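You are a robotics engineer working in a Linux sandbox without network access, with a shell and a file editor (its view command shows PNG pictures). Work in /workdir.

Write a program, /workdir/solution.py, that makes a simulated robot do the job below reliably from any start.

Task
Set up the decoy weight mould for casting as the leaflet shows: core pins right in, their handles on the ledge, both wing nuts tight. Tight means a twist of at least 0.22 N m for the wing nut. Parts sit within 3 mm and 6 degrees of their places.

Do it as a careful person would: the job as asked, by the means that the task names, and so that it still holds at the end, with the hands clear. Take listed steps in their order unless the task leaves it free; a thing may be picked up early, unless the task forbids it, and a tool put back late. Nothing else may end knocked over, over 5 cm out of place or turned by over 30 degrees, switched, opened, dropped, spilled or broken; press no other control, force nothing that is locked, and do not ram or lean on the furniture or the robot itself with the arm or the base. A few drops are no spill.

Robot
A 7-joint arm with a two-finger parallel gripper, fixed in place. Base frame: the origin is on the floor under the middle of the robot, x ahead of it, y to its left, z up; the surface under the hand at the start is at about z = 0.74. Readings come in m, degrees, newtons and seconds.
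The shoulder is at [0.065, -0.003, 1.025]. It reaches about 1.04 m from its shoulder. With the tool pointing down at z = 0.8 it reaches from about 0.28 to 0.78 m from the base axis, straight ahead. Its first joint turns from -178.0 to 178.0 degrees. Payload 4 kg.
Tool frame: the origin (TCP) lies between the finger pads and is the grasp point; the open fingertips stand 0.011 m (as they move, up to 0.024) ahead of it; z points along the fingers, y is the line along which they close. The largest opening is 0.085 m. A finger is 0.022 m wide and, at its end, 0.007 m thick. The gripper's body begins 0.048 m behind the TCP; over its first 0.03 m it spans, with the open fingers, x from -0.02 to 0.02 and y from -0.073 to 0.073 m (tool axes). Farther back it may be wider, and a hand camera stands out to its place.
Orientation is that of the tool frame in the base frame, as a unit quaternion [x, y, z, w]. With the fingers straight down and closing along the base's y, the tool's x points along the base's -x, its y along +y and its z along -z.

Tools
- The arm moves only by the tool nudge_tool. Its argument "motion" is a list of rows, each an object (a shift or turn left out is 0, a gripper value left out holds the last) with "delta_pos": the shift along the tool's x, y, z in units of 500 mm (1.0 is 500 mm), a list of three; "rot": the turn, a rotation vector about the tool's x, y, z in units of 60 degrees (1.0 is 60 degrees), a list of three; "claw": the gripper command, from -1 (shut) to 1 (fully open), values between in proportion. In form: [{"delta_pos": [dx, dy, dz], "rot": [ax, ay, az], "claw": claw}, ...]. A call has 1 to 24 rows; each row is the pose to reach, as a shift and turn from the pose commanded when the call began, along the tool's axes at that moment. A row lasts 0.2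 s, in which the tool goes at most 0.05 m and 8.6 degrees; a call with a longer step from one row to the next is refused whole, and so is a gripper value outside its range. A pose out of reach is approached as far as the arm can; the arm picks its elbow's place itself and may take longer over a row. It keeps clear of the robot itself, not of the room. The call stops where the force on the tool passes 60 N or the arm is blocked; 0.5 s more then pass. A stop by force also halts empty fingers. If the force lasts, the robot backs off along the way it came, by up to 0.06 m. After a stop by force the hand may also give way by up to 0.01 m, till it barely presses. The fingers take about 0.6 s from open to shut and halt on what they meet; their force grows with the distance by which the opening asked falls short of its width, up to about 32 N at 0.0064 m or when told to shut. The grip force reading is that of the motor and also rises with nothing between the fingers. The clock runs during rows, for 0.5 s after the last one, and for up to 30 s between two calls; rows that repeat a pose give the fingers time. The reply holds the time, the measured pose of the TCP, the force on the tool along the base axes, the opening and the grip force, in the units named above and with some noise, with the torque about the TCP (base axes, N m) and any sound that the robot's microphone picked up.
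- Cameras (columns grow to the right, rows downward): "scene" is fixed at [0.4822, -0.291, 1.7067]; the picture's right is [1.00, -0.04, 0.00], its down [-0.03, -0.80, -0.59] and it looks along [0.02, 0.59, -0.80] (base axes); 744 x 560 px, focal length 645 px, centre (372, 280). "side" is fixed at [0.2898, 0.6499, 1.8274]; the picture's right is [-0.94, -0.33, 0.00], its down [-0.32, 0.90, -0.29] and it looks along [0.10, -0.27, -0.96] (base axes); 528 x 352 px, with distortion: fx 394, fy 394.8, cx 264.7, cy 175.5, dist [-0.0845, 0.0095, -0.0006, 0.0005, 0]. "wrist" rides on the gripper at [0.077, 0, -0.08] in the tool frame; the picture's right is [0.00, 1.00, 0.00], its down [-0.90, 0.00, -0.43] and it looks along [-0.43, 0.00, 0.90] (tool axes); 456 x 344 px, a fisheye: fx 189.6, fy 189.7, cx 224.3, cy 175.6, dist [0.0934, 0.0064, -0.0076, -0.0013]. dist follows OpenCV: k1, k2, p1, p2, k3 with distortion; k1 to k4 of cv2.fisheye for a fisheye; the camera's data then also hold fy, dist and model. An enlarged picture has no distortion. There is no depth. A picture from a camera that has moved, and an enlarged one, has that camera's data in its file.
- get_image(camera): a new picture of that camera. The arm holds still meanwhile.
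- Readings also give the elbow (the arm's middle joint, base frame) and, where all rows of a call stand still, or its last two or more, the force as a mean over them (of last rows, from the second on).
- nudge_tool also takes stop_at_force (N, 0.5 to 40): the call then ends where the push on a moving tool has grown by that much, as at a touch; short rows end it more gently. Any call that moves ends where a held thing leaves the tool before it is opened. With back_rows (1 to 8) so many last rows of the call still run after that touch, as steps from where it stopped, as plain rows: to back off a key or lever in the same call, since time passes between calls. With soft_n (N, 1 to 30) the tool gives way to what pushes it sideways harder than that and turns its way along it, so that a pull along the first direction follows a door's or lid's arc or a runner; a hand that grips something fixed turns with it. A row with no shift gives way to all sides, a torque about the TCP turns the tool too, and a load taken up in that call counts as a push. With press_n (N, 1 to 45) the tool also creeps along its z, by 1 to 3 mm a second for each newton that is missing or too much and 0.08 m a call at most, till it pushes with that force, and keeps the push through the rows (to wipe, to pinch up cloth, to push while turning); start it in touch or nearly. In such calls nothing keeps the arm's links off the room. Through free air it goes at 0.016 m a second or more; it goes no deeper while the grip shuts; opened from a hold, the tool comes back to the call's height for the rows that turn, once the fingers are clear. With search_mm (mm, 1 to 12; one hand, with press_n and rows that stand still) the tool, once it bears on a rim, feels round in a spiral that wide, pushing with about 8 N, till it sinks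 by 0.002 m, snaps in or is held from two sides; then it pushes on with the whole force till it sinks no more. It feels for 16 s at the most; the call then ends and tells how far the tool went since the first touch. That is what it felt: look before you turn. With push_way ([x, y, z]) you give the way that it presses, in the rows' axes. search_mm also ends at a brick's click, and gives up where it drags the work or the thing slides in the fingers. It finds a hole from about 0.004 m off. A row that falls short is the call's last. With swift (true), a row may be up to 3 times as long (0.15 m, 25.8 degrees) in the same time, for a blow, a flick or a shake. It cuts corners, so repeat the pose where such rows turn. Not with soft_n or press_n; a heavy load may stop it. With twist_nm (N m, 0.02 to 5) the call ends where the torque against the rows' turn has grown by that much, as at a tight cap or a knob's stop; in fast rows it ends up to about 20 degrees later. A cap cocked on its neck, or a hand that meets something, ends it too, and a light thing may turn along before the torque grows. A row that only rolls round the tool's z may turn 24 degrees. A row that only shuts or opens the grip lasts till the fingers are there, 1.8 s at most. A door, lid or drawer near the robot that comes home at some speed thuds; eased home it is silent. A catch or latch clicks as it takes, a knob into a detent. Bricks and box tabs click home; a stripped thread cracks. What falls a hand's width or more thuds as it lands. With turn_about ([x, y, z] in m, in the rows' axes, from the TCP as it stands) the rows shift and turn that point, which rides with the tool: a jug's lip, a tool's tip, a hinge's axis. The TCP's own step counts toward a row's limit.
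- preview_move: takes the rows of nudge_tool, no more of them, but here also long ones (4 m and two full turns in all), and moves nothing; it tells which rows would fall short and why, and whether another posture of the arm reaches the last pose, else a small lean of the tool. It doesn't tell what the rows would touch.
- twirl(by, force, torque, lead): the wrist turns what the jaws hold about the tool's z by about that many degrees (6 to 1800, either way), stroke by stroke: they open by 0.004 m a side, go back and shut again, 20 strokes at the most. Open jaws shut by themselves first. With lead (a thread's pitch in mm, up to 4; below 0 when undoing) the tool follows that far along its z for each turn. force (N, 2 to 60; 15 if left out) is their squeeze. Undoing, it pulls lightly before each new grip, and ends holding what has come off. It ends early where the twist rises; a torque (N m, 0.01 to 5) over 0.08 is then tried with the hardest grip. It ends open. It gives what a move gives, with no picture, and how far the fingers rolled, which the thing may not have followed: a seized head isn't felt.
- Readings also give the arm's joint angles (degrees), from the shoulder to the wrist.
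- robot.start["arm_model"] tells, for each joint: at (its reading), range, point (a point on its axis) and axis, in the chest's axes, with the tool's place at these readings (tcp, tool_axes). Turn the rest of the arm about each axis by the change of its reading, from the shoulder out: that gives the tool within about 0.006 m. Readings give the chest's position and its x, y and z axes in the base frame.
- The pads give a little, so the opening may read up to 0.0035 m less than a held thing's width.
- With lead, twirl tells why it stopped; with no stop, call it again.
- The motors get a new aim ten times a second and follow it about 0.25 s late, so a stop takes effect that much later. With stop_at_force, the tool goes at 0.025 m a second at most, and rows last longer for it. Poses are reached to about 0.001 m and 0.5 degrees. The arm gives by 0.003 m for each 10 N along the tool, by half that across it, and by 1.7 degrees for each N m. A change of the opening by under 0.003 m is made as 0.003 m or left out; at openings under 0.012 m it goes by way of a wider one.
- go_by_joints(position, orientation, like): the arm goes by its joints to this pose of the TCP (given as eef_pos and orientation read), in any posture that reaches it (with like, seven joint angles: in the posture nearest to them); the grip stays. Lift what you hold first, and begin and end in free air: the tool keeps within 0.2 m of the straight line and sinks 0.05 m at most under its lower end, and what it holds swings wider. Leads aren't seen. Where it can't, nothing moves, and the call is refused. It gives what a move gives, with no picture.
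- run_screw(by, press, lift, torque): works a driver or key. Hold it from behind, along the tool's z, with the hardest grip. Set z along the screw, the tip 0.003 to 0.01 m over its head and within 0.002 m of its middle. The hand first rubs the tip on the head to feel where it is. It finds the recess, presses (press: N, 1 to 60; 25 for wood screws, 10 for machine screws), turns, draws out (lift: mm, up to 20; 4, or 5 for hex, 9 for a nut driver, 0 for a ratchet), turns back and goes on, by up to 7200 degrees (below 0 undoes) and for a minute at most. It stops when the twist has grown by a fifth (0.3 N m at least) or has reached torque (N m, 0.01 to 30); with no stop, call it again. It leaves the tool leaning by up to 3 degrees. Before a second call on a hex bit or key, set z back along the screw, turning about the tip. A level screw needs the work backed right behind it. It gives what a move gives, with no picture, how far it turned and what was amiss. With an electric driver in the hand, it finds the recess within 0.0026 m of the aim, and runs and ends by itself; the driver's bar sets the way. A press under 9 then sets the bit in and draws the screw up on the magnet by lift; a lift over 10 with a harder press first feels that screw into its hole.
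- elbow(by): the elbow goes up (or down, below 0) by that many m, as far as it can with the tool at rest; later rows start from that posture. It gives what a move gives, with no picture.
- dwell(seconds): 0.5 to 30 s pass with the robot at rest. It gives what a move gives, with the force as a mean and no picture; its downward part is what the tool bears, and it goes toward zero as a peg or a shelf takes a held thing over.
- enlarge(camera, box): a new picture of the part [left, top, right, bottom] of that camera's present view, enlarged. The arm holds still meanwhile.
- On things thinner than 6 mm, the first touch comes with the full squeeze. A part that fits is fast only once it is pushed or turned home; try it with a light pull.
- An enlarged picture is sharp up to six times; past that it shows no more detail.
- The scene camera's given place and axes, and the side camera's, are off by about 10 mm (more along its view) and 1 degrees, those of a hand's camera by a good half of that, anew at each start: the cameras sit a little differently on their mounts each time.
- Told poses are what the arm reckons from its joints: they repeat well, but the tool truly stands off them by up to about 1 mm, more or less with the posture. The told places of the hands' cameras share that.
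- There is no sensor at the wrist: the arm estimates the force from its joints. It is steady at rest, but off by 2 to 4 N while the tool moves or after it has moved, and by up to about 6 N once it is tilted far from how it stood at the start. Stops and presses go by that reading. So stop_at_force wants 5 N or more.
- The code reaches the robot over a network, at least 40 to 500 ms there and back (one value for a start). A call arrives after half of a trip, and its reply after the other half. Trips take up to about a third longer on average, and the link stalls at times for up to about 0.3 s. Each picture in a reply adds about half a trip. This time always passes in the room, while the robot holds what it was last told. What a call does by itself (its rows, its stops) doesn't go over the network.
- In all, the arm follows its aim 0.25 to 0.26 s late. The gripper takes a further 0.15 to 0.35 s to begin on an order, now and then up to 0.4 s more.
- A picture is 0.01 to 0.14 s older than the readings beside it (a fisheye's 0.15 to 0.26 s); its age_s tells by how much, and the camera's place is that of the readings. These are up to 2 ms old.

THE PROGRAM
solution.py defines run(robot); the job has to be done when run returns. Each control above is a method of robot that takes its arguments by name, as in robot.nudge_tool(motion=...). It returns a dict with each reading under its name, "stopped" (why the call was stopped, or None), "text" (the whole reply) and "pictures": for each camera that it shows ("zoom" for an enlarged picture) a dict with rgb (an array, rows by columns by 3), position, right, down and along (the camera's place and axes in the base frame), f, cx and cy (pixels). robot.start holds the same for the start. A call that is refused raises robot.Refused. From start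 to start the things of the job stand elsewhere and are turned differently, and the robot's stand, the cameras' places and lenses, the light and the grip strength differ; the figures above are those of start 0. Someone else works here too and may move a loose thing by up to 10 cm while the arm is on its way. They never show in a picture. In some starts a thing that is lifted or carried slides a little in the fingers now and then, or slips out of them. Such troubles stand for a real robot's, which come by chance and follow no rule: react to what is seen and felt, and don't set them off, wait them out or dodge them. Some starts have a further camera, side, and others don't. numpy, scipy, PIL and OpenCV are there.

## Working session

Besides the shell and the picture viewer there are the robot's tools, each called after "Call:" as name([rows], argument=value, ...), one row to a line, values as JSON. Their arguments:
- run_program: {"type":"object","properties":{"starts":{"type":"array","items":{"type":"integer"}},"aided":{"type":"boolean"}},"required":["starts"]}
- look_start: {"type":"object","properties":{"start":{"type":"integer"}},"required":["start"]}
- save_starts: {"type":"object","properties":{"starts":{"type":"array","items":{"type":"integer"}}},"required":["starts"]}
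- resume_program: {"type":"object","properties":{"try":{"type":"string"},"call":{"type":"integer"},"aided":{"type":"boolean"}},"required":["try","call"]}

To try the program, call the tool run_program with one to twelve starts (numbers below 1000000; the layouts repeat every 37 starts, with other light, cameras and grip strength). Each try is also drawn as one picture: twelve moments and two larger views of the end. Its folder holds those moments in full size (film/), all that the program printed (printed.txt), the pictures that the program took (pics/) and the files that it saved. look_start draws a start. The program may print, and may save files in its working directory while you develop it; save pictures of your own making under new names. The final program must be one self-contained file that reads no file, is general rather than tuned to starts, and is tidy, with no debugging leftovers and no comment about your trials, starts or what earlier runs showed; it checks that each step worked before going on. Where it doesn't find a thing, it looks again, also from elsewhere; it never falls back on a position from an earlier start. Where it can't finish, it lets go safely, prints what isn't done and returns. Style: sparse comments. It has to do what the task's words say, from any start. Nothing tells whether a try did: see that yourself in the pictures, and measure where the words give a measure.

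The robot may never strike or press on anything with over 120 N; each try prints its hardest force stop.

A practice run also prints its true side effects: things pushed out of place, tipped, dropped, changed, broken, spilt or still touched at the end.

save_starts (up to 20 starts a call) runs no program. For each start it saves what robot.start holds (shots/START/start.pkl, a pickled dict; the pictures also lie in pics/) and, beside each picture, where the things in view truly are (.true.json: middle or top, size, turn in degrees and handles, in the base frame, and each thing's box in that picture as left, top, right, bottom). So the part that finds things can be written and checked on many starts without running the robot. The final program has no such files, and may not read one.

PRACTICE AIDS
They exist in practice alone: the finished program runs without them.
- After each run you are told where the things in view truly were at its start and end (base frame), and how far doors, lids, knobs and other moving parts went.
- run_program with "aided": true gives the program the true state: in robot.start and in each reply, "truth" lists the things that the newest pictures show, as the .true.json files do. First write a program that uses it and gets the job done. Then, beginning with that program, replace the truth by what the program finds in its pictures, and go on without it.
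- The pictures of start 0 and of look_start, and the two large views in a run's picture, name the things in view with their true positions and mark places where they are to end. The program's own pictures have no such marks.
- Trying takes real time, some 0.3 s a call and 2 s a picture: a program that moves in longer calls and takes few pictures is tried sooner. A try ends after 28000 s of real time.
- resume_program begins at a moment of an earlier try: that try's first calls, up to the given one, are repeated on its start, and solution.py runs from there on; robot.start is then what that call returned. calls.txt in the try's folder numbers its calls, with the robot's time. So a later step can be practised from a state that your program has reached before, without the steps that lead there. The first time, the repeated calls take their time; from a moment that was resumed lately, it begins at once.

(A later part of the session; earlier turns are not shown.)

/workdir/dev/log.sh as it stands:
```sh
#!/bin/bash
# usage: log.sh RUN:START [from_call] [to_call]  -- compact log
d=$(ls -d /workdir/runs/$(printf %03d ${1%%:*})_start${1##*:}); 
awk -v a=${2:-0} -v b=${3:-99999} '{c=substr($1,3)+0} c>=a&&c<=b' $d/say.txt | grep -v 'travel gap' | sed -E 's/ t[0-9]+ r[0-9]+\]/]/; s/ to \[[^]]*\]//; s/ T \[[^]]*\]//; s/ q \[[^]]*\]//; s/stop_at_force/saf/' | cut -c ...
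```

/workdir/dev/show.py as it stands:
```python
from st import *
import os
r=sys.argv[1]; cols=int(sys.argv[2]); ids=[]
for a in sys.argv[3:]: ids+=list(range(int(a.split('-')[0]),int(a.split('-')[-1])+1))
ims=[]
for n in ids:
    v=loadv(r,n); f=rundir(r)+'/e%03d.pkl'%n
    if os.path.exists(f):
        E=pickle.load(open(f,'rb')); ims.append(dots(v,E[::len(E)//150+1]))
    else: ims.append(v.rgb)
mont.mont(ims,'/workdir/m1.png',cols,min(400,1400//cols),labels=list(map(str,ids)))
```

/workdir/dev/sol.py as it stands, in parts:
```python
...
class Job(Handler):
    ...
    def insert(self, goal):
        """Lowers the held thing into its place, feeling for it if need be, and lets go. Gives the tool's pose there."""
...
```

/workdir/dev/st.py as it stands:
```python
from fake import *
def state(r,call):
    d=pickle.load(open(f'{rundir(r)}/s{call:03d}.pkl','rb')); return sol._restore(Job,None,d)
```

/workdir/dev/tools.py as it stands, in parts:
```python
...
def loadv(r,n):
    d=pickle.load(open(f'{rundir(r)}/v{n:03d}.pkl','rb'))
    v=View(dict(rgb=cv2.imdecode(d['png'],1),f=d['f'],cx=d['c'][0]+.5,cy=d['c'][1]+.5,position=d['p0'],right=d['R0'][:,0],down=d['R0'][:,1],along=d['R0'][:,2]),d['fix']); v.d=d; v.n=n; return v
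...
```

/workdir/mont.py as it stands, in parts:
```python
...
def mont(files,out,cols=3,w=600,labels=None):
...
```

```bash
cd /workdir; cat src/e_arm.py; dev/log.sh 59:443 185 225
```

```text
def fingertip(width):
    """How far the fingertips stand ahead of the TCP at this opening."""
    return np.sqrt(0.05715 ** 2 - (width / 2 - 0.0052) ** 2) - 0.0331


def wrist_of(pose):
    return pose.p - HAND * pose.R[:, 2]


def attitude(pose):
    """The tool's lean, and its roll from having the camera face away from the robot."""
    lean = swing(-EZ, pose.R[:, 2])
    return lean, wrap(bearing(turn(-lean) @ pose.R[:, 0]) - bearing(wrist_of(pose) - SHOULDER))


def wrist_bend(pose):
    """With the elbow up, how the tool points: along the forearm, to its side, and down from it."""
    out = wrist_of(pose) - SHOULDER
    d = np.linalg.norm(out)
    droop = np.arccos(np.clip((d * d + FOREARM ** 2 - UPPER_ARM ** 2) / (2 * d * FOREARM), -1, 1))
    hinge = unit(np.cross(EZ, out))
    forearm = turn(droop * hinge) @ out / d
    return np.array([forearm, hinge, np.cross(hinge, forearm)]) @ pose.R[:, 2]


def is_level(pose):
    """Whether the hand lies nearly level, with the wrist bent upward."""
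    return pose.R[2, 2] > -0.6 and wrist_bend(pose)[2] < -0.3


def reachable(pose, reach=REACH):
    """Whether the arm gets there with the elbow up and the hand clear of the body."""
    out = wrist_of(pose) - SHOULDER
    d = np.linalg.norm(out)
    if not 0.255 < d < reach or np.hypot(*out[:2]) < 0.17 or apart(pose.p, BODY) < 0.27:
        return False
    along, aside, down = wrist_bend(pose)
    if along < np.cos(110 * DEG) or heading(bearing(out)) @ pose.R[:, 2] < -0.45:
        return False
    if is_level(pose):
        return abs(aside) < -0.4 * down
    # A bent arm swings its elbow far out for a lean to the side.
    return down > 0.12 and (d > 0.64 or down > 2.2 * abs(aside) - 0.6)


def strain(pose):
    """The mean arm of the loads on the shoulder while the hand bears the mould top."""
    return 0.545 * apart(wrist_of(pose), SHOULDER) + 0.455 * apart(pose.p, SHOULDER)


class Arm:
    """Motion and pictures. Poses are in the frame in which the hand camera's place is told."""

    def __init__(self, robot):
        self.robot = robot
        self.lens = robot.start['pictures']['wrist']
        self.fix = np.zeros(6)
        self.bias, self.offsets = np.zeros(3), []
        self.read(robot.start)
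        self.claw = 1.0 if self.width > 0.08 else -1.0
        self.note(View(self.lens))
        self.aim = self.pose

    def read(self, reply):
        self.reply = reply
        self.pose = Pose(np.array(reply['eef_pos']) - self.bias, Rotation.from_quat(reply['orientation']).as_matrix())
        self.width = reply['gripper_width']
        self.force = np.array(reply.get('mean force', reply['wrist_force']))
        self.twist = reply['ft_torque'][2]
        self.stopped = reply['stopped']
        _STATE['t'] = reply['t']  #DBG
        return reply

    def note(self, view):
        self.offsets.append(np.array(self.reply['eef_pos']) - view.tool.p)
        self.bias = np.median(self.offsets, 0)
        self.pose = view.tool

    def call(self, name, **arguments):
        _tick()  #DBG
        self.last = getattr(self.robot, name)(**arguments); return self.last  #DBG
        return getattr(self.robot, name)(**arguments)

    def rows(self, poses, loaded=False, **options):
        """Runs through the poses; False if it was stopped. loaded: a touch may hold the arm off its last aim."""
        origin = self.aim if loaded else self.pose
        for first in range(0, len(poses), 24):
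            steps = [origin.inv() * pose for pose in poses[first:first + 24]]
            motion = [{'delta_pos': (s.p / 0.5).tolist(), 'rot': (rotvec(s.R) / (60 * DEG)).tolist(),
                       'claw': self.claw} for s in steps]
            self.read(self.call('nudge_tool', motion=motion, **options))
            self.aim = origin = poses[first + len(steps) - 1]
            dbg('rows', len(steps), options or '', 'to', origin.p, 'err', np.round((self.pose.p - origin.p) * 1e3, 1), np.round(rotvec(self.pose.R @ origin.R.T) / DEG, 1), 'F', self.force, 'T', np.array(self.reply['ft_torque']), 'w', self.width, 'q', np.round(self.reply['joint angles']).astype(int)[[2, 3, 5, 6]], (self.stopped or '').split(';')[0], [l for l in self.reply['text'].split('\n') if not l.startswith(('t:', 'eef', 'orient', 'wrist_f', 'ft_', 'grip', 'joint', 'elbow', 'chest', 'mean', 'stop'))] or '')  #DBG
            if self.stopped or 'press_n' in options:
                on_line = "row's line" in (self.stopped or '') and apart(origin.p, self.pose.p) < 0.005
                self.aim = Pose([*origin.p[:2], self.pose.p[2]], self.pose.R) if on_line else self.pose
            if self.stopped:
                return False
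        return True

    def line(self, goal, step=0.04, rest=0, **options):
        start = self.pose
        n = int(max(np.linalg.norm(goal.p - start.p) / step, angle_between(start, goal) / (8 * DEG))) + 1
        return self.rows([between(start, goal, (i + 1) / n) for i in range(n)] + [goal] * rest, **options)

    def set_claw(self, width):
        self.claw = float(np.clip(2 * width / OPEN - 1, -1, 1))

    def grip(self, width):
        self.set_claw(width)
        self.rows([self.aim] * 3, loaded=True)

    def rise(self, by, step=0.01, **options):
        return self.line(self.pose.shifted(by * EZ), step, **options)

    def is_at(self, pose):
        return np.linalg.norm(self.pose.p - pose.p) < 0.006 and angle_between(self.pose, pose) < 3 * DEG

    def plain_posture(self):
        """Draws back into free air and takes the elbow-up posture, with the camera facing away from the robot."""
        if self.pose.p[2] < BENCH + 0.2:
            self.line(within_reach(self.pose.shifted(0.08 * EZ)), 0.03)
            self.line(within_reach(Pose([*self.pose.p[:2], BENCH + 0.25], self.pose.R)))
        for r, height, most in ((0.42, 0.3, 80), (0.5, 0.35, 45), (0.35, 0.4, 0)):
            out = np.clip(bearing(self.pose.p - SHOULDER), -most * DEG, most * DEG)
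            goal = SHOULDER * [1, 1, 0] + r * heading(out) + (BENCH + height) * EZ
            try:
                self.read(self.call('go_by_joints', position=goal.tolist(), like=[out / DEG, 15, 0, 85, 0, 80, 0],
                                    orientation=Rotation.from_matrix(downward(out)).as_quat().tolist()))
                break
            except self.robot.Refused:
                self.line(Pose(goal, self.pose.R))
        self.aim = self.pose
        dbg('plain posture', np.array(self.reply['joint angles']))  #DBG

    def raise_elbow(self):
        self.read(self.call('elbow', by=0.3))
        dbg('elbow', np.array(self.reply['joint angles']))  #DBG

    def mend_posture(self):
        """Brings back an elbow that has swung aside, or a wrist that has flipped over."""
        if is_level(self.pose):
            return
        if abs(self.reply['joint angles'][2]) > 25 and self.pose.R[2, 2] < -0.8:
            self.raise_elbow()
        if abs(self.reply['joint angles'][2]) > 60 or self.reply['joint angles'][5] < 0:
            self.plain_posture()

    def picture(self, camera, box):
        box = [int(round(float(b))) for b in box]
        return self.call('enlarge', camera=camera, box=box)['pictures']['zoom']

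    def look(self, point, half):
        """An enlarged hand-camera view of about half (m) to each side of the point."""
        q = (self.pose * Pose(CAM_AT, CAM_AXES) * Pose(self.fix[:3], turn(self.fix[3:]))).local(point)
        angle = np.arctan2(np.hypot(*q[:2]), q[2])
        radius = angle * (1 + sum(k * angle ** (2 * i + 2) for i, k in enumerate(self.lens['dist'])))
        centre = np.array([self.lens['cx'], self.lens['cy']]) + self.lens['f'] * radius * unit(q[:2])
        size = np.array(self.lens['rgb'].shape[1::-1])
        side = np.clip(self.lens['f'] * np.arctan2(half, np.linalg.norm(q)), 34, 150)
        centre = np.clip(centre, side, size - side)
        view = View(self.picture('wrist', np.r_[centre - side, centre + side]), self.fix)
        self.note(view)
        dbg_view(view, point=np.array(point), half=half, width=self.width)  #DBG
        return view
[c185] rows 5 {'saf': 20} err [0.,1.1,0.3] [-0.,-0.,-0.] F [-0.6,-0.3,-1.9] w 0.0221  
[c186] rows 24  err [-0.6,-0.,0.3] [0.,0.1,-0.] F [0.1,-1.4,-0.8] w 0.0221  
[c187] rows 23  err [-0.8,-0.7,-0.3] [0.1,0.1,-0.1] F [0.78,-0.31,-1.99] w 0.0221  
[c188] in hand 64 brass collar [-0.62,0.04,-0.17] [0.1,-2.8,0.] 0.5784 ('truth', [-0.1, -1.0, 0.6], -171.0, 0)
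[c189] sight 65 [0.02,0.19,-0.02,-0.27,0.77,1.05] 0.5698
[c190] rows 4  err [0.6,0.,0.6] [0.2,0.2,0.4] F [0.4,-0.2,-0.9] w 0.0221  
[c191] rows 12 {'saf': 7} err [0.2,-0.2,0.7] [-0.3,-0.1,-0.1] F [-0.7,-1.,1.1] w 0.0221  
[c191] down [0.13,-0.2,-0.35] -0.0003337
[c192] rows 3  err [0.2,-0.1,-0.4] [-0.3,-0.1,-0.1] F [-0.5,-1.26,0.39] w 0.0269  
[c193] rows 5  err [0.3,0.2,0.6] [-0.2,-0.2,-0.1] F [-0.8,-0.1,-1.1] w 0.0269  
[c194] sight 66 [-0.15,-0.07,-0.24,0.17,-0.17,0.05] 0.2549
[c194] confirm 66 brass collar 0 [0.32,-0.32,-0.11] 0.5402 0 [0.2,-0.3,-0.3] ('truth', [0.0, -0.7, 0.3], -171.0, 0)
[c195] rows 13  err [-0.4,-0.1,-0.3] [-0.2,-0.,-0.1] F [-0.82,-0.98,-0.19] w 0.0851  
[c196] scan 67 [('brass collar', 0, [1.0, 0.6], [0.5, 1.1, -0.3])]
[c196] plan brass collar lean 0 slack 0.018 cost 2.286
[c197] rows 4  err [-0.3,-0.1,-1.1] [0.2,0.5,0.2] F [-0.1,-0.7,0.3] w 0.0451  
[c198] standoff 68 brass collar snap 0.4688 both [-0.25,-0.21,-0.42,0.,0.,0.] 0.5026 ('truth', [-0.5, -1.1, 0.3], 95.0, 0)
[c199] rows 3  err [0.1,0.8,0.7] [0.,-0.2,0.2] F [-0.44,0.33,-0.56] w 0.0403  
[c200] rows 5 {'saf': 8} err [-0.,-0.8,-0.4] [0.,-0.2,-0.3] F [-0.5,-0.4,-0.1] w 0.0403  
[c201] rows 3  err [0.3,-0.7,-0.] [-0.2,0.2,-0.3] F [-0.67,-0.5,0.18] w 0.0221  
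[c201] gripped 0.0221 off [0.29,0.68,0.04]
[c202] rows 5 {'saf': 20} err [0.5,-0.7,0.] [0.,0.,0.] F [0.,0.1,-0.4] w 0.0221  
[c203] rows 24  err [-0.1,0.4,-0.] [-0.1,0.1,-0.] F [-0.8,-0.3,-0.9] w 0.0221  
[c204] rows 14  err [0.3,-0.1,-0.7] [-0.,0.,-0.1] F [-0.83,-0.59,-1.05] w 0.0221  
[c205] in hand 69 brass collar [-0.97,-0.16,0.19] [0.1,2.3,-0.] 0.5328 ('truth', [-1.1, -1.1, -0.1], 124.0, 0)
[c206] sight 70 [0.12,0.78,-0.4,-0.14,-0.17,-0.1] 0.5274
[c207] rows 3  err [-0.4,0.3,0.1] [-0.2,0.1,-0.1] F [-0.8,-1.,0.] w 0.0221  
[c208] rows 12 {'saf': 7} err [1.,0.3,1.4] [0.3,0.2,0.4] F [-0.7,-0.9,2.1] w 0.0221  
[c208] down [1.47,0.58,0.04] 0.0004378
[c209] rows 3  err [0.8,-0.1,0.3] [0.3,0.2,0.4] F [-0.56,-0.98,1.37] w 0.0269  
[c210] rows 5  err [0.5,-0.5,0.] [0.1,0.,0.] F [-0.8,-0.6,-0.7] w 0.0269  
[c211] sight 71 [-0.41,0.23,-0.48,0.11,0.02,-0.] 0.2299
[c211] confirm 71 brass collar 0 [0.53,-0.54,-0.07] 0.5455 0 [0.3,-0.1,-0.6] ('truth', [0.2, -0.2, 0.2], -150.0, 0)
[c212] rows 6  err [-0.2,-0.7,0.5] [0.4,-0.,0.3] F [-1.33,0.24,-0.88] w 0.0851  
[c214] sight 73 [-0.46,0.88,-0.25,0.07,0.13,-0.86] 0.5103
[c214] confirm 73 core pin 0 [0.08,-1.73,0.23] 0.7846 0.4 [-0.9,-1.4,-0.] ('truth', [-1.9, -1.3, 0.3], -45.0, 0)
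[c215] sight 74 [-0.18,0.67,1.36,0.25,0.24,-0.48] 0.6136
[c215] confirm 74 core pin 0 [-0.33,-0.21,0.01] 0.7538 0.7 [-0.9,0.1,1.4] ('truth', [-0.4, 0.3, 0.3], -46.0, 0)
[c216] sight 75 [-0.74,0.56,0.21,-0.01,-0.1,-0.95] 0.5494
[c216] confirm 75 core pin 0 [0.46,-0.73,0.16] 0.7231 0.2 [-0.5,-0.9,0.4] ('truth', [-1.0, -1.0, 0.3], -45.0, 0)
[c217] sight 76 [-0.55,0.13,0.33,0.08,0.04,-0.01] 0.38
[c217] confirm 76 core pin 0 [-0.52,-0.83,0.03] 0.7231 0.4 [-1.,-1.1,0.4] ('truth', [-0.6, -0.3, 0.3], -45.0, 0)
[c218] sight 77 [-0.15,0.12,0.08,0.36,-0.65,0.01] 0.4673
[c218] confirm 77 brass collar 0 [2.59,-2.03,0.08] 0.1477 0 [2.5,-1.9,0.2] ('truth', [130.0, -130.7, 0.3], -150.0, 0)
[c219] rows 5  err [-0.6,-0.6,-0.2] [-0.,0.1,0.2] F [-0.42,-0.95,-1.85] w 0.0851  
[c220] sight 78 [-0.22,-0.02,-0.15,-0.05,-0.2,0.11] 0.2979
[c220] confirm 78 brass collar 0 [-2.26,1.78,0.04] 0.1192 0 [-2.5,1.9,-0.1] ('truth', [130.0, -130.7, 0.3], -150.0, 0)
[c220] TROUBLE a brass collar has left its place
[c221] rows 3  err [-0.1,0.5,-0.] [-0.,0.1,0.2] F [-0.63,-1.3,-0.59] w 0.0851  
[c222] scan 79 [('pouring cup', 2, [1.0, 0.72], [-24.3, 0.8, -3.5])]
[c223] rows 5  err [0.1,-0.1,-0.2] [0.,0.,-0.1] F [-2.02,-0.49,-1.18] w 0.0851  
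[c224] scan 80 [('pouring cup', 2, [1.0, 0.8], [-23.8, 1.2, -3.5]), ('wing nut', 0, [1.0, 0.62], [0.4, 1.3, -0.3])]
[c225] rows 5  err [-0.7,-0.7,-0.6] [0.1,0.1,0.1] F [-1.16,-0.05,-0.71] w 0.0851  
```

```bash
cd /workdir/dev; python3 show.py 59:443 4 68-79; ls ../runs/059_start443 | head -30
```

```text
calls.txt
e006.pkl
e018.pkl
e019.pkl
e020.pkl
e022.pkl
e025.pkl
e026.pkl
e027.pkl
e030.pkl
e031.pkl
e032.pkl
e035.pkl
e036.pkl
e037.pkl
e040.pkl
e041.pkl
e042.pkl
e045.pkl
e046.pkl
e047.pkl
e049.pkl
e050.pkl
e051.pkl
e052.pkl
e053.pkl
e054.pkl
e059.pkl
e060.pkl
e061.pkl
```

View /workdir/m1.png

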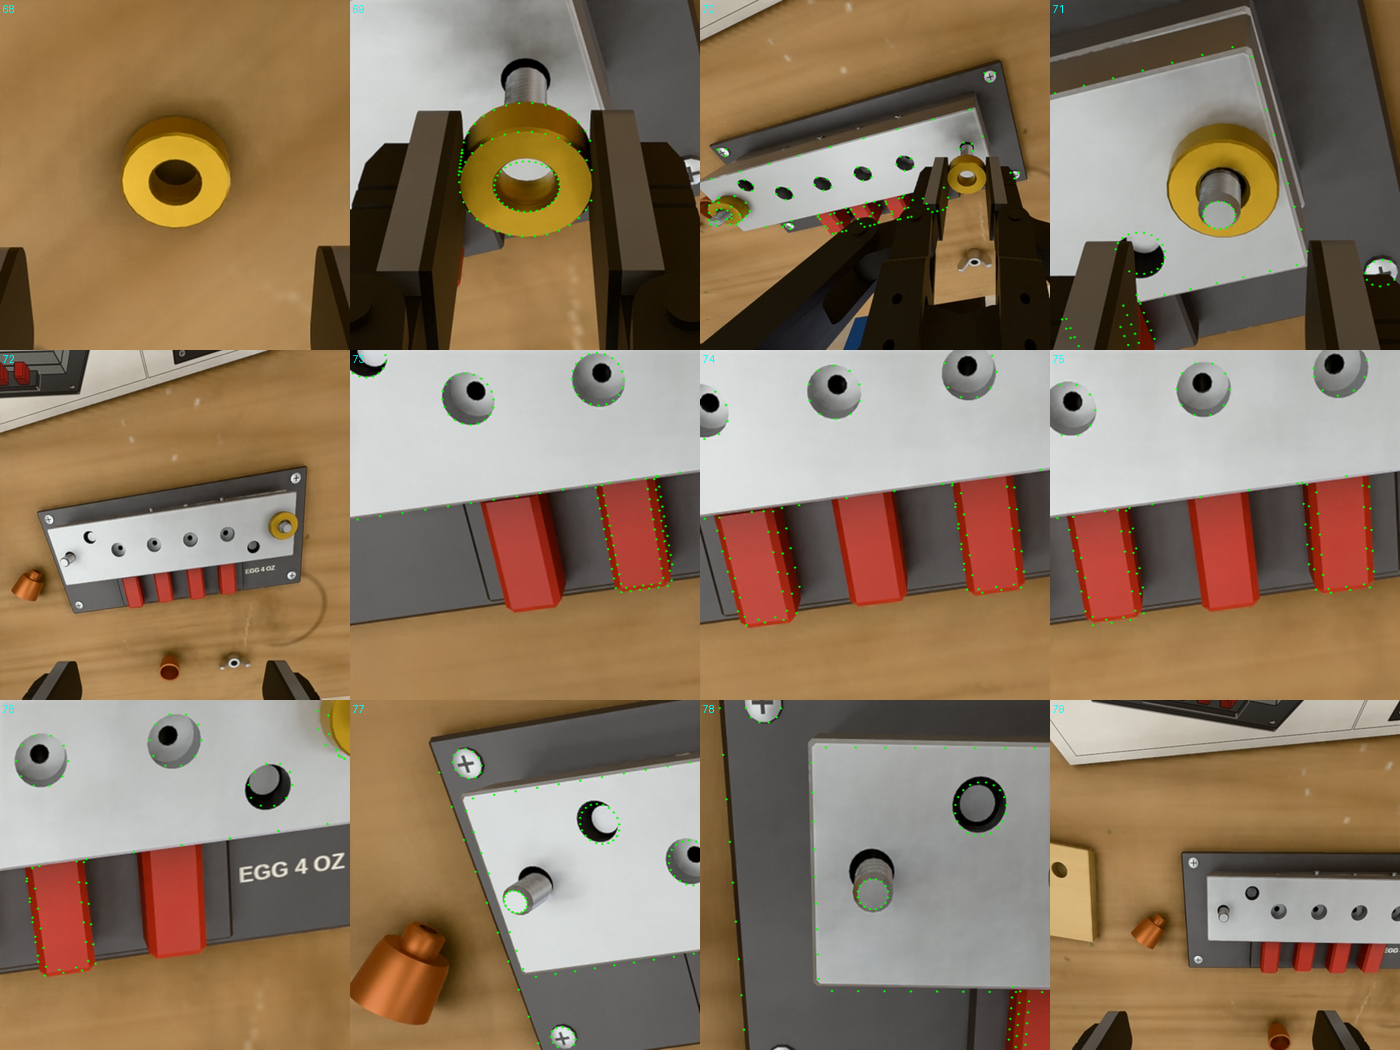

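```bash
cd /workdir; dev/log.sh 59:443 150 186 | cut -c1-170; dev/log.sh 59:443 243 275 | cut -c1-170
```

```text
[c150] rows 11  err [0.8,-0.2,0.9] [-0.1,0.,-0.] F [-0.16,-0.33,-0.3] w 0.0851  
[c151] scan 55 [('mould top', 0, [1.0, 0.85], [0.6, 0.7, -0.3])]
[c151] draw 0.3434 17 (-0.075, 0) None
[c152] rows 8  err [-1.1,0.4,0.3] [-0.1,-0.,0.4] F [-1.03,1.5,0.88] w 0.0704  
[c153] standoff 56 mould top snap 0.8243 both [0.01,0.05,0.1,0.,0.,-0.2] 0.8439 ('truth', [-0.6, -0.7, 0.3], -27.0, 0)
[c154] rows 3  err [-0.1,-0.3,-1.5] [-0.1,0.1,0.] F [-1.4,0.1,0.8] w 0.0704  
[c155] rows 9 {'saf': 8} err [0.3,0.,1.] [0.3,0.3,-0.] F [-0.8,0.4,-0.7] w 0.0704  
[c156] rows 3  err [0.2,0.1,1.3] [0.3,0.2,-0.] F [-0.78,0.35,-0.65] w 0.052  
[c157] rows 17 {'saf': 25} err [-0.4,0.4,-1.2] [0.,0.2,0.] F [-0.1,-0.3,-0.2] w 0.052  
[c158] rows 3  err [0.3,-0.,-0.9] [0.3,-0.1,0.1] F [-0.79,-0.27,-1.07] w 0.0701  
[c159] rows 1  err [-0.1,-0.3,-1.] [-0.1,0.,-0.1] F [-0.3,0.,-0.5] w 0.0701  
[c160] rows 3  err [-0.1,0.8,0.] [0.1,-0.,0.] F [0.3,-0.3,-1.1] w 0.0701  
[c161] rows 8  err [-0.2,-1.,-0.7] [-0.3,-0.2,-0.1] F [-1.23,-0.18,-0.65] w 0.0848  
[c162] scan 57 [('mould top', 0, [1.0, 0.84], [-157.0, -21.0, -0.3]), ('wing nut', 0, [1.0, 0.68], [0.8, 1.2, -0.3])]
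[c162] plan mould top lean 0 slack 0.018 cost 1.225
[c163] rows 8  err [-0.2,1.1,-0.4] [0.5,0.1,0.2] F [-1.12,0.05,-0.73] w 0.0701  
[c164] standoff 58 mould top snap 0.827 both [-0.05,0.07,-0.07,0.,0.,1.16] 0.8412 ('truth', [-1.0, -1.0, 0.3], -27.0, 0)
[c165] rows 3  err [-0.1,-0.2,0.5] [-0.2,0.2,0.2] F [-0.11,-0.18,-1.58] w 0.0701  
[c166] rows 5 {'saf': 8} err [-0.,-0.3,-0.4] [-0.2,0.2,0.2] F [-0.9,-0.5,-0.6] w 0.0701  
[c167] rows 3  err [0.1,-0.1,-0.1] [-0.2,0.2,-0.2] F [-0.78,-0.45,-0.32] w 0.052  
[c167] gripped 0.052 off [0.15,0.07,0.06]
[c168] rows 5 {'saf': 20} err [0.2,0.1,-0.1] [-0.,-0.,-0.1] F [0.2,0.1,-6.4] w 0.052  
[c169] rows 24  err [0.1,-0.8,0.6] [-0.1,-0.1,-0.1] F [0.1,0.2,-6.2] w 0.052  
[c170] rows 12  err [-0.,-0.1,0.] [-0.2,0.1,0.1] F [-0.28,0.3,-6.27] w 0.052  
[c171] in hand 59 mould top [-0.41,-0.07,0.83] [-0.1,0.5,-0.] 0.7595 ('truth', [-0.8, -0.3, -0.7], -45.0, 0)
[c172] sight 60 [0.22,-0.09,0.35,0.13,0.24,0.29] 0.2742
[c173] rows 3  err [-0.4,-0.2,-0.] [0.1,0.3,0.1] F [-0.8,0.6,-6.1] w 0.052  
[c174] rows 23 {'saf': 7} err [0.5,0.4,1.3] [0.2,0.,0.1] F [-1.,-0.3,-4.2] w 0.052  
[c174] down [-0.23,-0.83,0.62] 0.000264
[c175] rows 3  err [0.4,0.4,0.3] [0.2,0.,0.1] F [-0.76,0.07,-1.18] w 0.0568  
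[c176] rows 5  err [0.3,0.,0.6] [0.2,-0.2,-0.2] F [-0.6,-1.4,-0.5] w 0.0568  
[c177] sight 61 [0.55,-0.15,1.09,0.22,0.51,0.14] 0.4343
[c177] confirm 61 mould top 0 [0.62,-0.32,-1.11] 0.8027 0.1 [0.1,-0.6,-0.] ('truth', [0.1, -0.5, 0.3], -45.0, 0)
[c178] rows 10  err [-0.2,0.2,-0.1] [0.2,-0.1,0.1] F [-0.96,-1.24,-1.23] w 0.0848  
[c179] scan 62 [('brass collar', 0, [1.0, 0.61], [0.2, 0.9, -0.3]), ('brass collar', 0, [1.0, 0.58], [0.8, 0.8, -0.3])]
[c179] plan brass collar lean 0 slack 0.018 cost 2.289
[c180] rows 4  err [-0.1,0.2,-0.3] [0.1,0.2,0.1] F [-0.4,-0.8,-1.] w 0.0448  
[c181] standoff 63 brass collar snap 0.436 both [-0.39,-0.18,-0.8,0.,0.,0.] 0.5055 ('truth', [-0.8, -0.8, 0.3], 160.0, 0)
[c182] rows 3  err [-0.2,-0.9,0.1] [-0.3,-0.,0.1] F [-0.24,-0.78,-1.17] w 0.04  
[c183] rows 5 {'saf': 8} err [-0.1,0.6,-0.2] [0.2,0.1,-0.1] F [-0.1,-0.7,-1.] w 0.04  
[c184] rows 3  err [0.,0.7,0.1] [0.2,0.1,-0.1] F [-0.03,-0.85,-0.84] w 0.0221  
[c184] gripped 0.0221 off [0.21,-0.67,-0.13]
[c185] rows 5 {'saf': 20} err [0.,1.1,0.3] [-0.,-0.,-0.] F [-0.6,-0.3,-1.9] w 0.0221  
[c186] rows 24  err [-0.6,-0.,0.3] [0.,0.1,-0.] F [0.1,-1.4,-0.8] w 0.0221  
[c243] scan 89 []
[c244] rows 18  err [-1.8,-0.9,-0.6] [-0.3,0.4,-0.] F [0.3,0.39,-0.66] w 0.0851  
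[c245] scan 90 [('pin block', 0, [0.66, 0.69], [226.2, 418.1, 0.2])]
[c245] patch 90 brass collar 228 [0.4859,0.8627,0.7477]
[c246] rows 6  err [-0.7,0.4,-0.3] [0.3,0.1,0.3] F [-0.13,0.,-0.43] w 0.0851  
[c247] scan 91 []
[c247] patch 91 brass collar 197 [0.4836,0.8634,0.7477]
[c247] gather brass collar width 0.009625 z 6.55e-15 lean 52 slack 0.02
[c248] rows 6  err [0.5,-0.3,0.8] [0.2,-0.2,0.1] F [0.34,0.09,-0.15] w 0.0301  
[c249] rows 3  err [-0.3,0.8,-1.2] [-0.1,0.3,0.1] F [1.18,-0.06,-0.19] w 0.0301  
[c250] rows 10 {'saf': 8} err [0.1,-1.1,-0.1] [-0.2,-0.1,0.1] F [0.2,-1.7,-0.3] w 0.0301  
[c251] rows 3  err [0.1,-1.,0.3] [-0.2,-0.2,0.1] F [0.2,-1.74,-0.15] w 0.008  
[c251] gripped 0.008 off [-0.38,0.26,-0.9]
[c252] rows 11 {'saf': 20} err [-0.1,-0.5,0.9] [0.,0.,0.] F [0.3,-0.2,-0.4] w 0.008  
[c253] rows 24  err [-0.3,0.7,0.5] [-0.5,-0.1,-0.1] F [0.3,0.9,-0.7] w 0.008  
[c254] rows 21  err [-0.4,0.2,0.6] [-0.,-0.3,-0.2] F [-0.26,-0.24,1.96] w 0.008  
[c255] rows 9 {'saf': 6} err [0.1,0.3,3.] [-0.3,0.,0.2] F [-1.2,-0.6,5.8] w 0.008  
[c256] rows 2  err [0.1,0.,0.] [-0.1,0.2,0.1] F [-0.3,-0.2,1.7] w 0.008  
[c257] rows 3  err [0.,0.,0.] [-0.1,0.2,0.1] F [-0.52,-0.27,1.33] w 0.0144  
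[c258] rows 5  err [-0.3,-0.6,0.4] [0.1,0.1,-0.1] F [-1.2,0.,0.4] w 0.0147  
[c259] rows 16  err [0.1,1.3,0.1] [-0.2,-0.1,0.2] F [-1.22,-0.26,-0.6] w 0.0851  
[c260] scan 92 [('pouring cup', 2, [1.0, 0.8], [-24.7, 1.2, -3.5])]
[c260] patch 92 brass collar 227 [0.4477,0.5107,0.7477]
[c261] rows 4  err [-0.8,-0.4,-0.2] [0.1,0.3,0.] F [-0.66,-1.14,-0.38] w 0.0851  
[c262] scan 93 []
[c262] patch 93 brass collar 196 [0.4481,0.5101,0.7477]
[c262] gather brass collar width 0.01306 z 6.439e-15 lean 0 slack 0.02
[c263] rows 12  err [0.3,0.3,-0.1] [-0.1,0.,-0.1] F [-0.85,-0.51,-0.8] w 0.0328  
[c264] rows 3  err [0.2,0.3,-0.1] [-0.1,0.,-0.1] F [-0.86,-0.59,-0.76] w 0.0328  
[c265] rows 10 {'saf': 8} err [-0.2,-0.4,-0.] [-0.1,0.,-0.1] F [-0.6,-0.5,-0.5] w 0.0328  
[c266] rows 3  err [-0.1,-0.2,0.3] [-0.1,0.,0.5] F [-0.36,-0.71,-0.52] w 0.008  
[c266] gripped 0.008 off [-0.08,-0.24,-0.3]
[c267] rows 11 {'saf': 20} err [0.,-0.6,0.2] [0.2,0.1,-0.] F [-0.8,-1.1,-1.2] w 0.008  
[c268] rows 16  err [-0.1,0.3,-0.2] [-0.,0.1,0.5] F [-0.59,-0.83,-0.99] w 0.008  
[c269] rows 8 {'saf': 6} err [0.4,-0.,1.2] [-0.,0.1,0.1] F [-0.6,-0.5,0.7] w 0.008  
[c270] rows 3  err [0.3,0.2,0.1] [-0.,0.1,0.1] F [-0.55,-0.63,-0.05] w 0.0176  
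[c271] rows 5  err [0.3,-0.4,0.3] [0.,0.,0.] F [-0.3,-0.9,-1.3] w 0.0176  
[c272] rows 7  err [-0.4,0.3,-0.] [0.1,-0.1,-0.3] F [0.04,-1.07,-0.26] w 0.0851  
[c273] scan 94 [('pouring cup', 2, [1.0, 0.78], [-24.9, 1.3, -3.5])]
[c273] patch 94 brass collar 217 [0.4513,0.5121,0.7477]
[c274] rows 4  err [-0.3,-0.5,-0.2] [-0.1,-0.1,0.2] F [-0.96,-0.72,-2.14] w 0.0851  
[c275] scan 95 []
[c275] patch 95 brass collar 191 [0.4509,0.5108,0.7477]
[c275] gather brass collar width 0.009962 z 6.217e-15 lean 0 slack 0.02
```

```bash
cd /workdir; ls runs/059_start443 | grep -v -E '^[esv][0-9]+' ; ls runs/059_start443/film; sed -n 205,215p runs/059_start443/calls.txt | cut -c1-260; grep -E "^\[c(19[0-9]|20[0-9]|21[0-2]) " runs/059_start443/say.txt | grep -E "rows|travel" | cut -c1-230; cat dev/st.py
```

```text
calls.txt
film
film.png
pics
printed.txt
say.txt
solution.py
00_0s.png
01_44s.png
02_81s.png
03_124s.png
04_187s.png
05_273s.png
06_342s.png
07_477s.png
08_657s.png
09_815s.png
10_953s.png
11_1087s.png
205 422.6 s enlarge
206 423.0 s enlarge
207 424.6 s nudge_tool
208 427.7 s nudge_tool
209 429.3 s nudge_tool
210 431.1 s nudge_tool
211 431.3 s enlarge
212 433.5 s nudge_tool
213 433.8 s enlarge
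214 434.2 s enlarge
215 434.8 s enlarge
[c190 t392 r582] rows 4  to [0.4731,0.4199,0.8312] err [0.6,0.,0.6] [0.2,0.2,0.4] F [0.4,-0.2,-0.9] T [-0.11,0.11,0.05] w 0.0221 q [-21,71,61,-12]  
[c191 t395 r585] rows 12 {'stop_at_force': 7} to [0.4731,0.4199,0.8112] err [0.2,-0.2,0.7] [-0.3,-0.1,-0.1] F [-0.7,-1.,1.1] T [0.06,-0.08,-0.03] w 0.0221 q [-20,72,59,-13]  
[c192 t397 r590] rows 3  to [0.4731,0.4199,0.8112] err [0.2,-0.1,-0.4] [-0.3,-0.1,-0.1] F [-0.5,-1.26,0.39] T [0.16,-0.08,-0.06] w 0.0269 q [-20,72,59,-13]  
[c193 t399 r592] rows 5  to [0.4732,0.4199,0.8508] err [0.3,0.2,0.6] [-0.2,-0.2,-0.1] F [-0.8,-0.1,-1.1] T [0.03,-0.1,-0.19] w 0.0269 q [-20,69,64,-12]  
[c194 t399 r593] travel gap [0.13] top 0.1114
[c195 t403 r595] rows 13  to [0.5536,0.0147,0.8398] err [-0.4,-0.1,-0.3] [-0.2,-0.,-0.1] F [-0.82,-0.98,-0.19] T [0.02,0.1,-0.14] w 0.0851 q [-12,93,49,-8]  
[c196 t403 r597] travel gap [0.02] top 0.09998
[c197 t406 r599] rows 4  to [0.5935,0.0161,0.8045] err [-0.3,-0.1,-1.1] [0.2,0.5,0.2] F [-0.1,-0.7,0.3] T [0.17,-0.02,0.04] w 0.0451 q [-10,86,50,-9]  
[c199 t407 r601] rows 3  to [0.5933,0.0159,0.7861] err [0.1,0.8,0.7] [0.,-0.2,0.2] F [-0.44,0.33,-0.56] T [-0.16,-0.07,-0.1] w 0.0403 q [-10,87,46,-9]  
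[c200 t409 r602] rows 5 {'stop_at_force': 8} to [0.5933,0.0159,0.7641] err [-0.,-0.8,-0.4] [0.,-0.2,-0.3] F [-0.5,-0.4,-0.1] T [0.16,-0.1,0.02] w 0.0403 q [-9,88,44,-10]  
[c201 t411 r603] rows 3  to [0.5933,0.0159,0.7641] err [0.3,-0.7,-0.] [-0.2,0.2,-0.3] F [-0.67,-0.5,0.18] T [0.18,0.01,0.] w 0.0221 q [-9,87,44,-10]  
[c202 t413 r605] rows 5 {'stop_at_force': 20} to [0.5935,0.0153,0.784] err [0.5,-0.7,0.] [0.,0.,0.] F [0.,0.1,-0.4] T [0.,0.14,-0.15] w 0.0221 q [-10,86,47,-10]  
[c202 t413 r606] travel gap [0.89,1.04,0.85,1.,2.03,2.93] top 0.1015
[c203 t419 r612] rows 24  to [0.6565,0.2241,0.7821] err [-0.1,0.4,-0.] [-0.1,0.1,-0.] F [-0.8,-0.3,-0.9] T [-0.06,-0.07,-0.1] w 0.0221 q [-14,59,62,-7]  
[c204 t422 r615] rows 14  to [0.6028,0.2892,0.8351] err [0.3,-0.1,-0.7] [-0.,0.,-0.1] F [-0.83,-0.59,-1.05] T [0.19,-0.09,-0.06] w 0.0221 q [-16,64,64,-7]  
[c207 t425 r619] rows 3  to [0.6029,0.29,0.8307] err [-0.4,0.3,0.1] [-0.2,0.1,-0.1] F [-0.8,-1.,0.] T [0.16,-0.05,-0.03] w 0.0221 q [-16,64,64,-7]  
[c208 t428 r623] rows 12 {'stop_at_force': 7} to [0.6029,0.29,0.8107] err [1.,0.3,1.4] [0.3,0.2,0.4] F [-0.7,-0.9,2.1] T [0.1,0.07,0.05] w 0.0221 q [-16,65,62,-7]  
[c209 t429 r627] rows 3  to [0.6029,0.29,0.8107] err [0.8,-0.1,0.3] [0.3,0.2,0.4] F [-0.56,-0.98,1.37] T [0.07,-0.17,-0.01] w 0.0269 q [-16,65,62,-7]  
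[c210 t431 r631] rows 5  to [0.6036,0.29,0.851] err [0.5,-0.5,0.] [0.1,0.,0.] F [-0.8,-0.6,-0.7] T [0.07,-0.11,-0.22] w 0.0269 q [-16,62,67,-6]  
[c211 t431 r632] travel gap [0.05] top 0.1905
[c212 t434 r634] rows 6  to [0.5107,0.3325,0.9303] err [-0.2,-0.7,0.5] [0.4,-0.,0.3] F [-1.33,0.24,-0.88] T [0.,-0.15,-0.08] w 0.0851 q [-20,71,70,-9]  
from fake import *
def state(r,call):
    d=pickle.load(open(f'{rundir(r)}/s{call:03d}.pkl','rb')); return sol._restore(Job,None,d)
```

```bash
cd /workdir; cat dev/fake.py; ls runs/059_start443/pics | sed -n '60,80p'; cat > /tmp/a.py <<'E'
import sys; sys.path.insert(0,'/workdir/dev')
from st import *
ims=[loadv('59:443',n).rgb for n in (65,66,70,72)]
mont.mont(ims,'/workdir/m1.png',2,700,labels=['65','66','70','72'])
E
cd dev; python3 /tmp/a.py
```

```text
from tools import *
LAY=pickle.load(open('/workdir/dev/layouts.pkl','rb'))
def fake(i,cls=None):
    c=object.__new__(cls or Handler); L=LAY[i]
    c.bench=BENCH; c.base=Base(Pose(*L['base'])); c.leaflet=Leaflet(Pose(*L['foot'])); c.base.done=c.leaflet.done=True
    c.things=[c.base,c.leaflet]; c.held=c.inside=c.lost=c.before=None; c.spots=np.zeros((0,3)); c.most_strain=STRAIN; c.setbacks=0
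    K={k.name:k for k in KINDS}
    for u in L['things']:
        k=K.get(u['name'])
        if k is None: continue
        p=flat([*u['centre'][:2],u['foot_top_z'][0]],u['yaw']*DEG)
        if k is Core: p=p*Pose([0,-.0275,0])
        c.things.append(k(p,0,1.5))
    return c
def draw(c,extra=(),S=500):
    im=np.full((int(1.5*S),int(1.4*S),3),235,np.uint8); f=lambda p:(int((p[0]+.3)*S),int((1.0-p[1])*S))
    for r in (.3,.72): cv2.circle(im,f(SHOULDER),int(r*S),(180,180,180),1)
    for t in c.things:
        col={Top:(0,0,255),Base:(0,0,0),Leaflet:(0,160,0),Block:(200,200,100)}.get(type(t),(200,0,0))
        for s in t.shape()[:3 if not isinstance(t,Leaflet) else 1]:
            P=s.pose(np.array(list(itertools.product(*[(-h,h) for h in s.half]))))
            cv2.polylines(im,[cv2.convexHull(np.array([f(p) for p in P]))],True,col,1)
    for pose in extra:
        cv2.polylines(im,[np.array([f(p) for p in pose(np.array([[.105,.026,0],[-.105,.026,0],[-.105,-.026,0],[.105,-.026,0]]))])],True,(255,0,255),1)
    return im
if __name__=='__main__':
    ims=[]
    for i in range(20):
        c=fake(i); t=c.loose(Top)
        if not t: print(i,'no top'); continue
        t=t[0]; M=c.base.pose; d=t.pose.p-SHOULDER
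        plan=c.plan(t,[M*flat([0,0,0],a*DEG) for a in (0,180)],.046)
        print(i,'r %.3f'%np.hypot(*d[:2]),'angle from radial %.0f'%(wrap(bearing(t.pose.R[:,0])-bearing(d),np.pi)/DEG),'mould r %.3f'%apart(M.p,SHOULDER),'ang %.0f'%(wrap(bearing(M.R[:,0])-bearing(M.p-SHOULDER),np.pi)/DEG),'lean %.0f'%(np.linalg.norm(attitude(plan[0])[0])/DEG) if plan else 'NONE')
        if not plan: ims.append((i,draw(c)))
    mont.mont([a[1] for a in ims],'/workdir/m1.png',4,460,labels=[str(a[0]) for a in ims])
087_zoom.png
093_zoom.json
093_zoom.png
095_zoom.json
095_zoom.png
098_zoom.json
098_zoom.png
105_zoom.json
105_zoom.png
106_zoom.json
106_zoom.png
111_zoom.json
111_zoom.png
114_zoom.json
114_zoom.png
116_zoom.json
116_zoom.png
124_zoom.json
124_zoom.png
125_zoom.json
125_zoom.png
```

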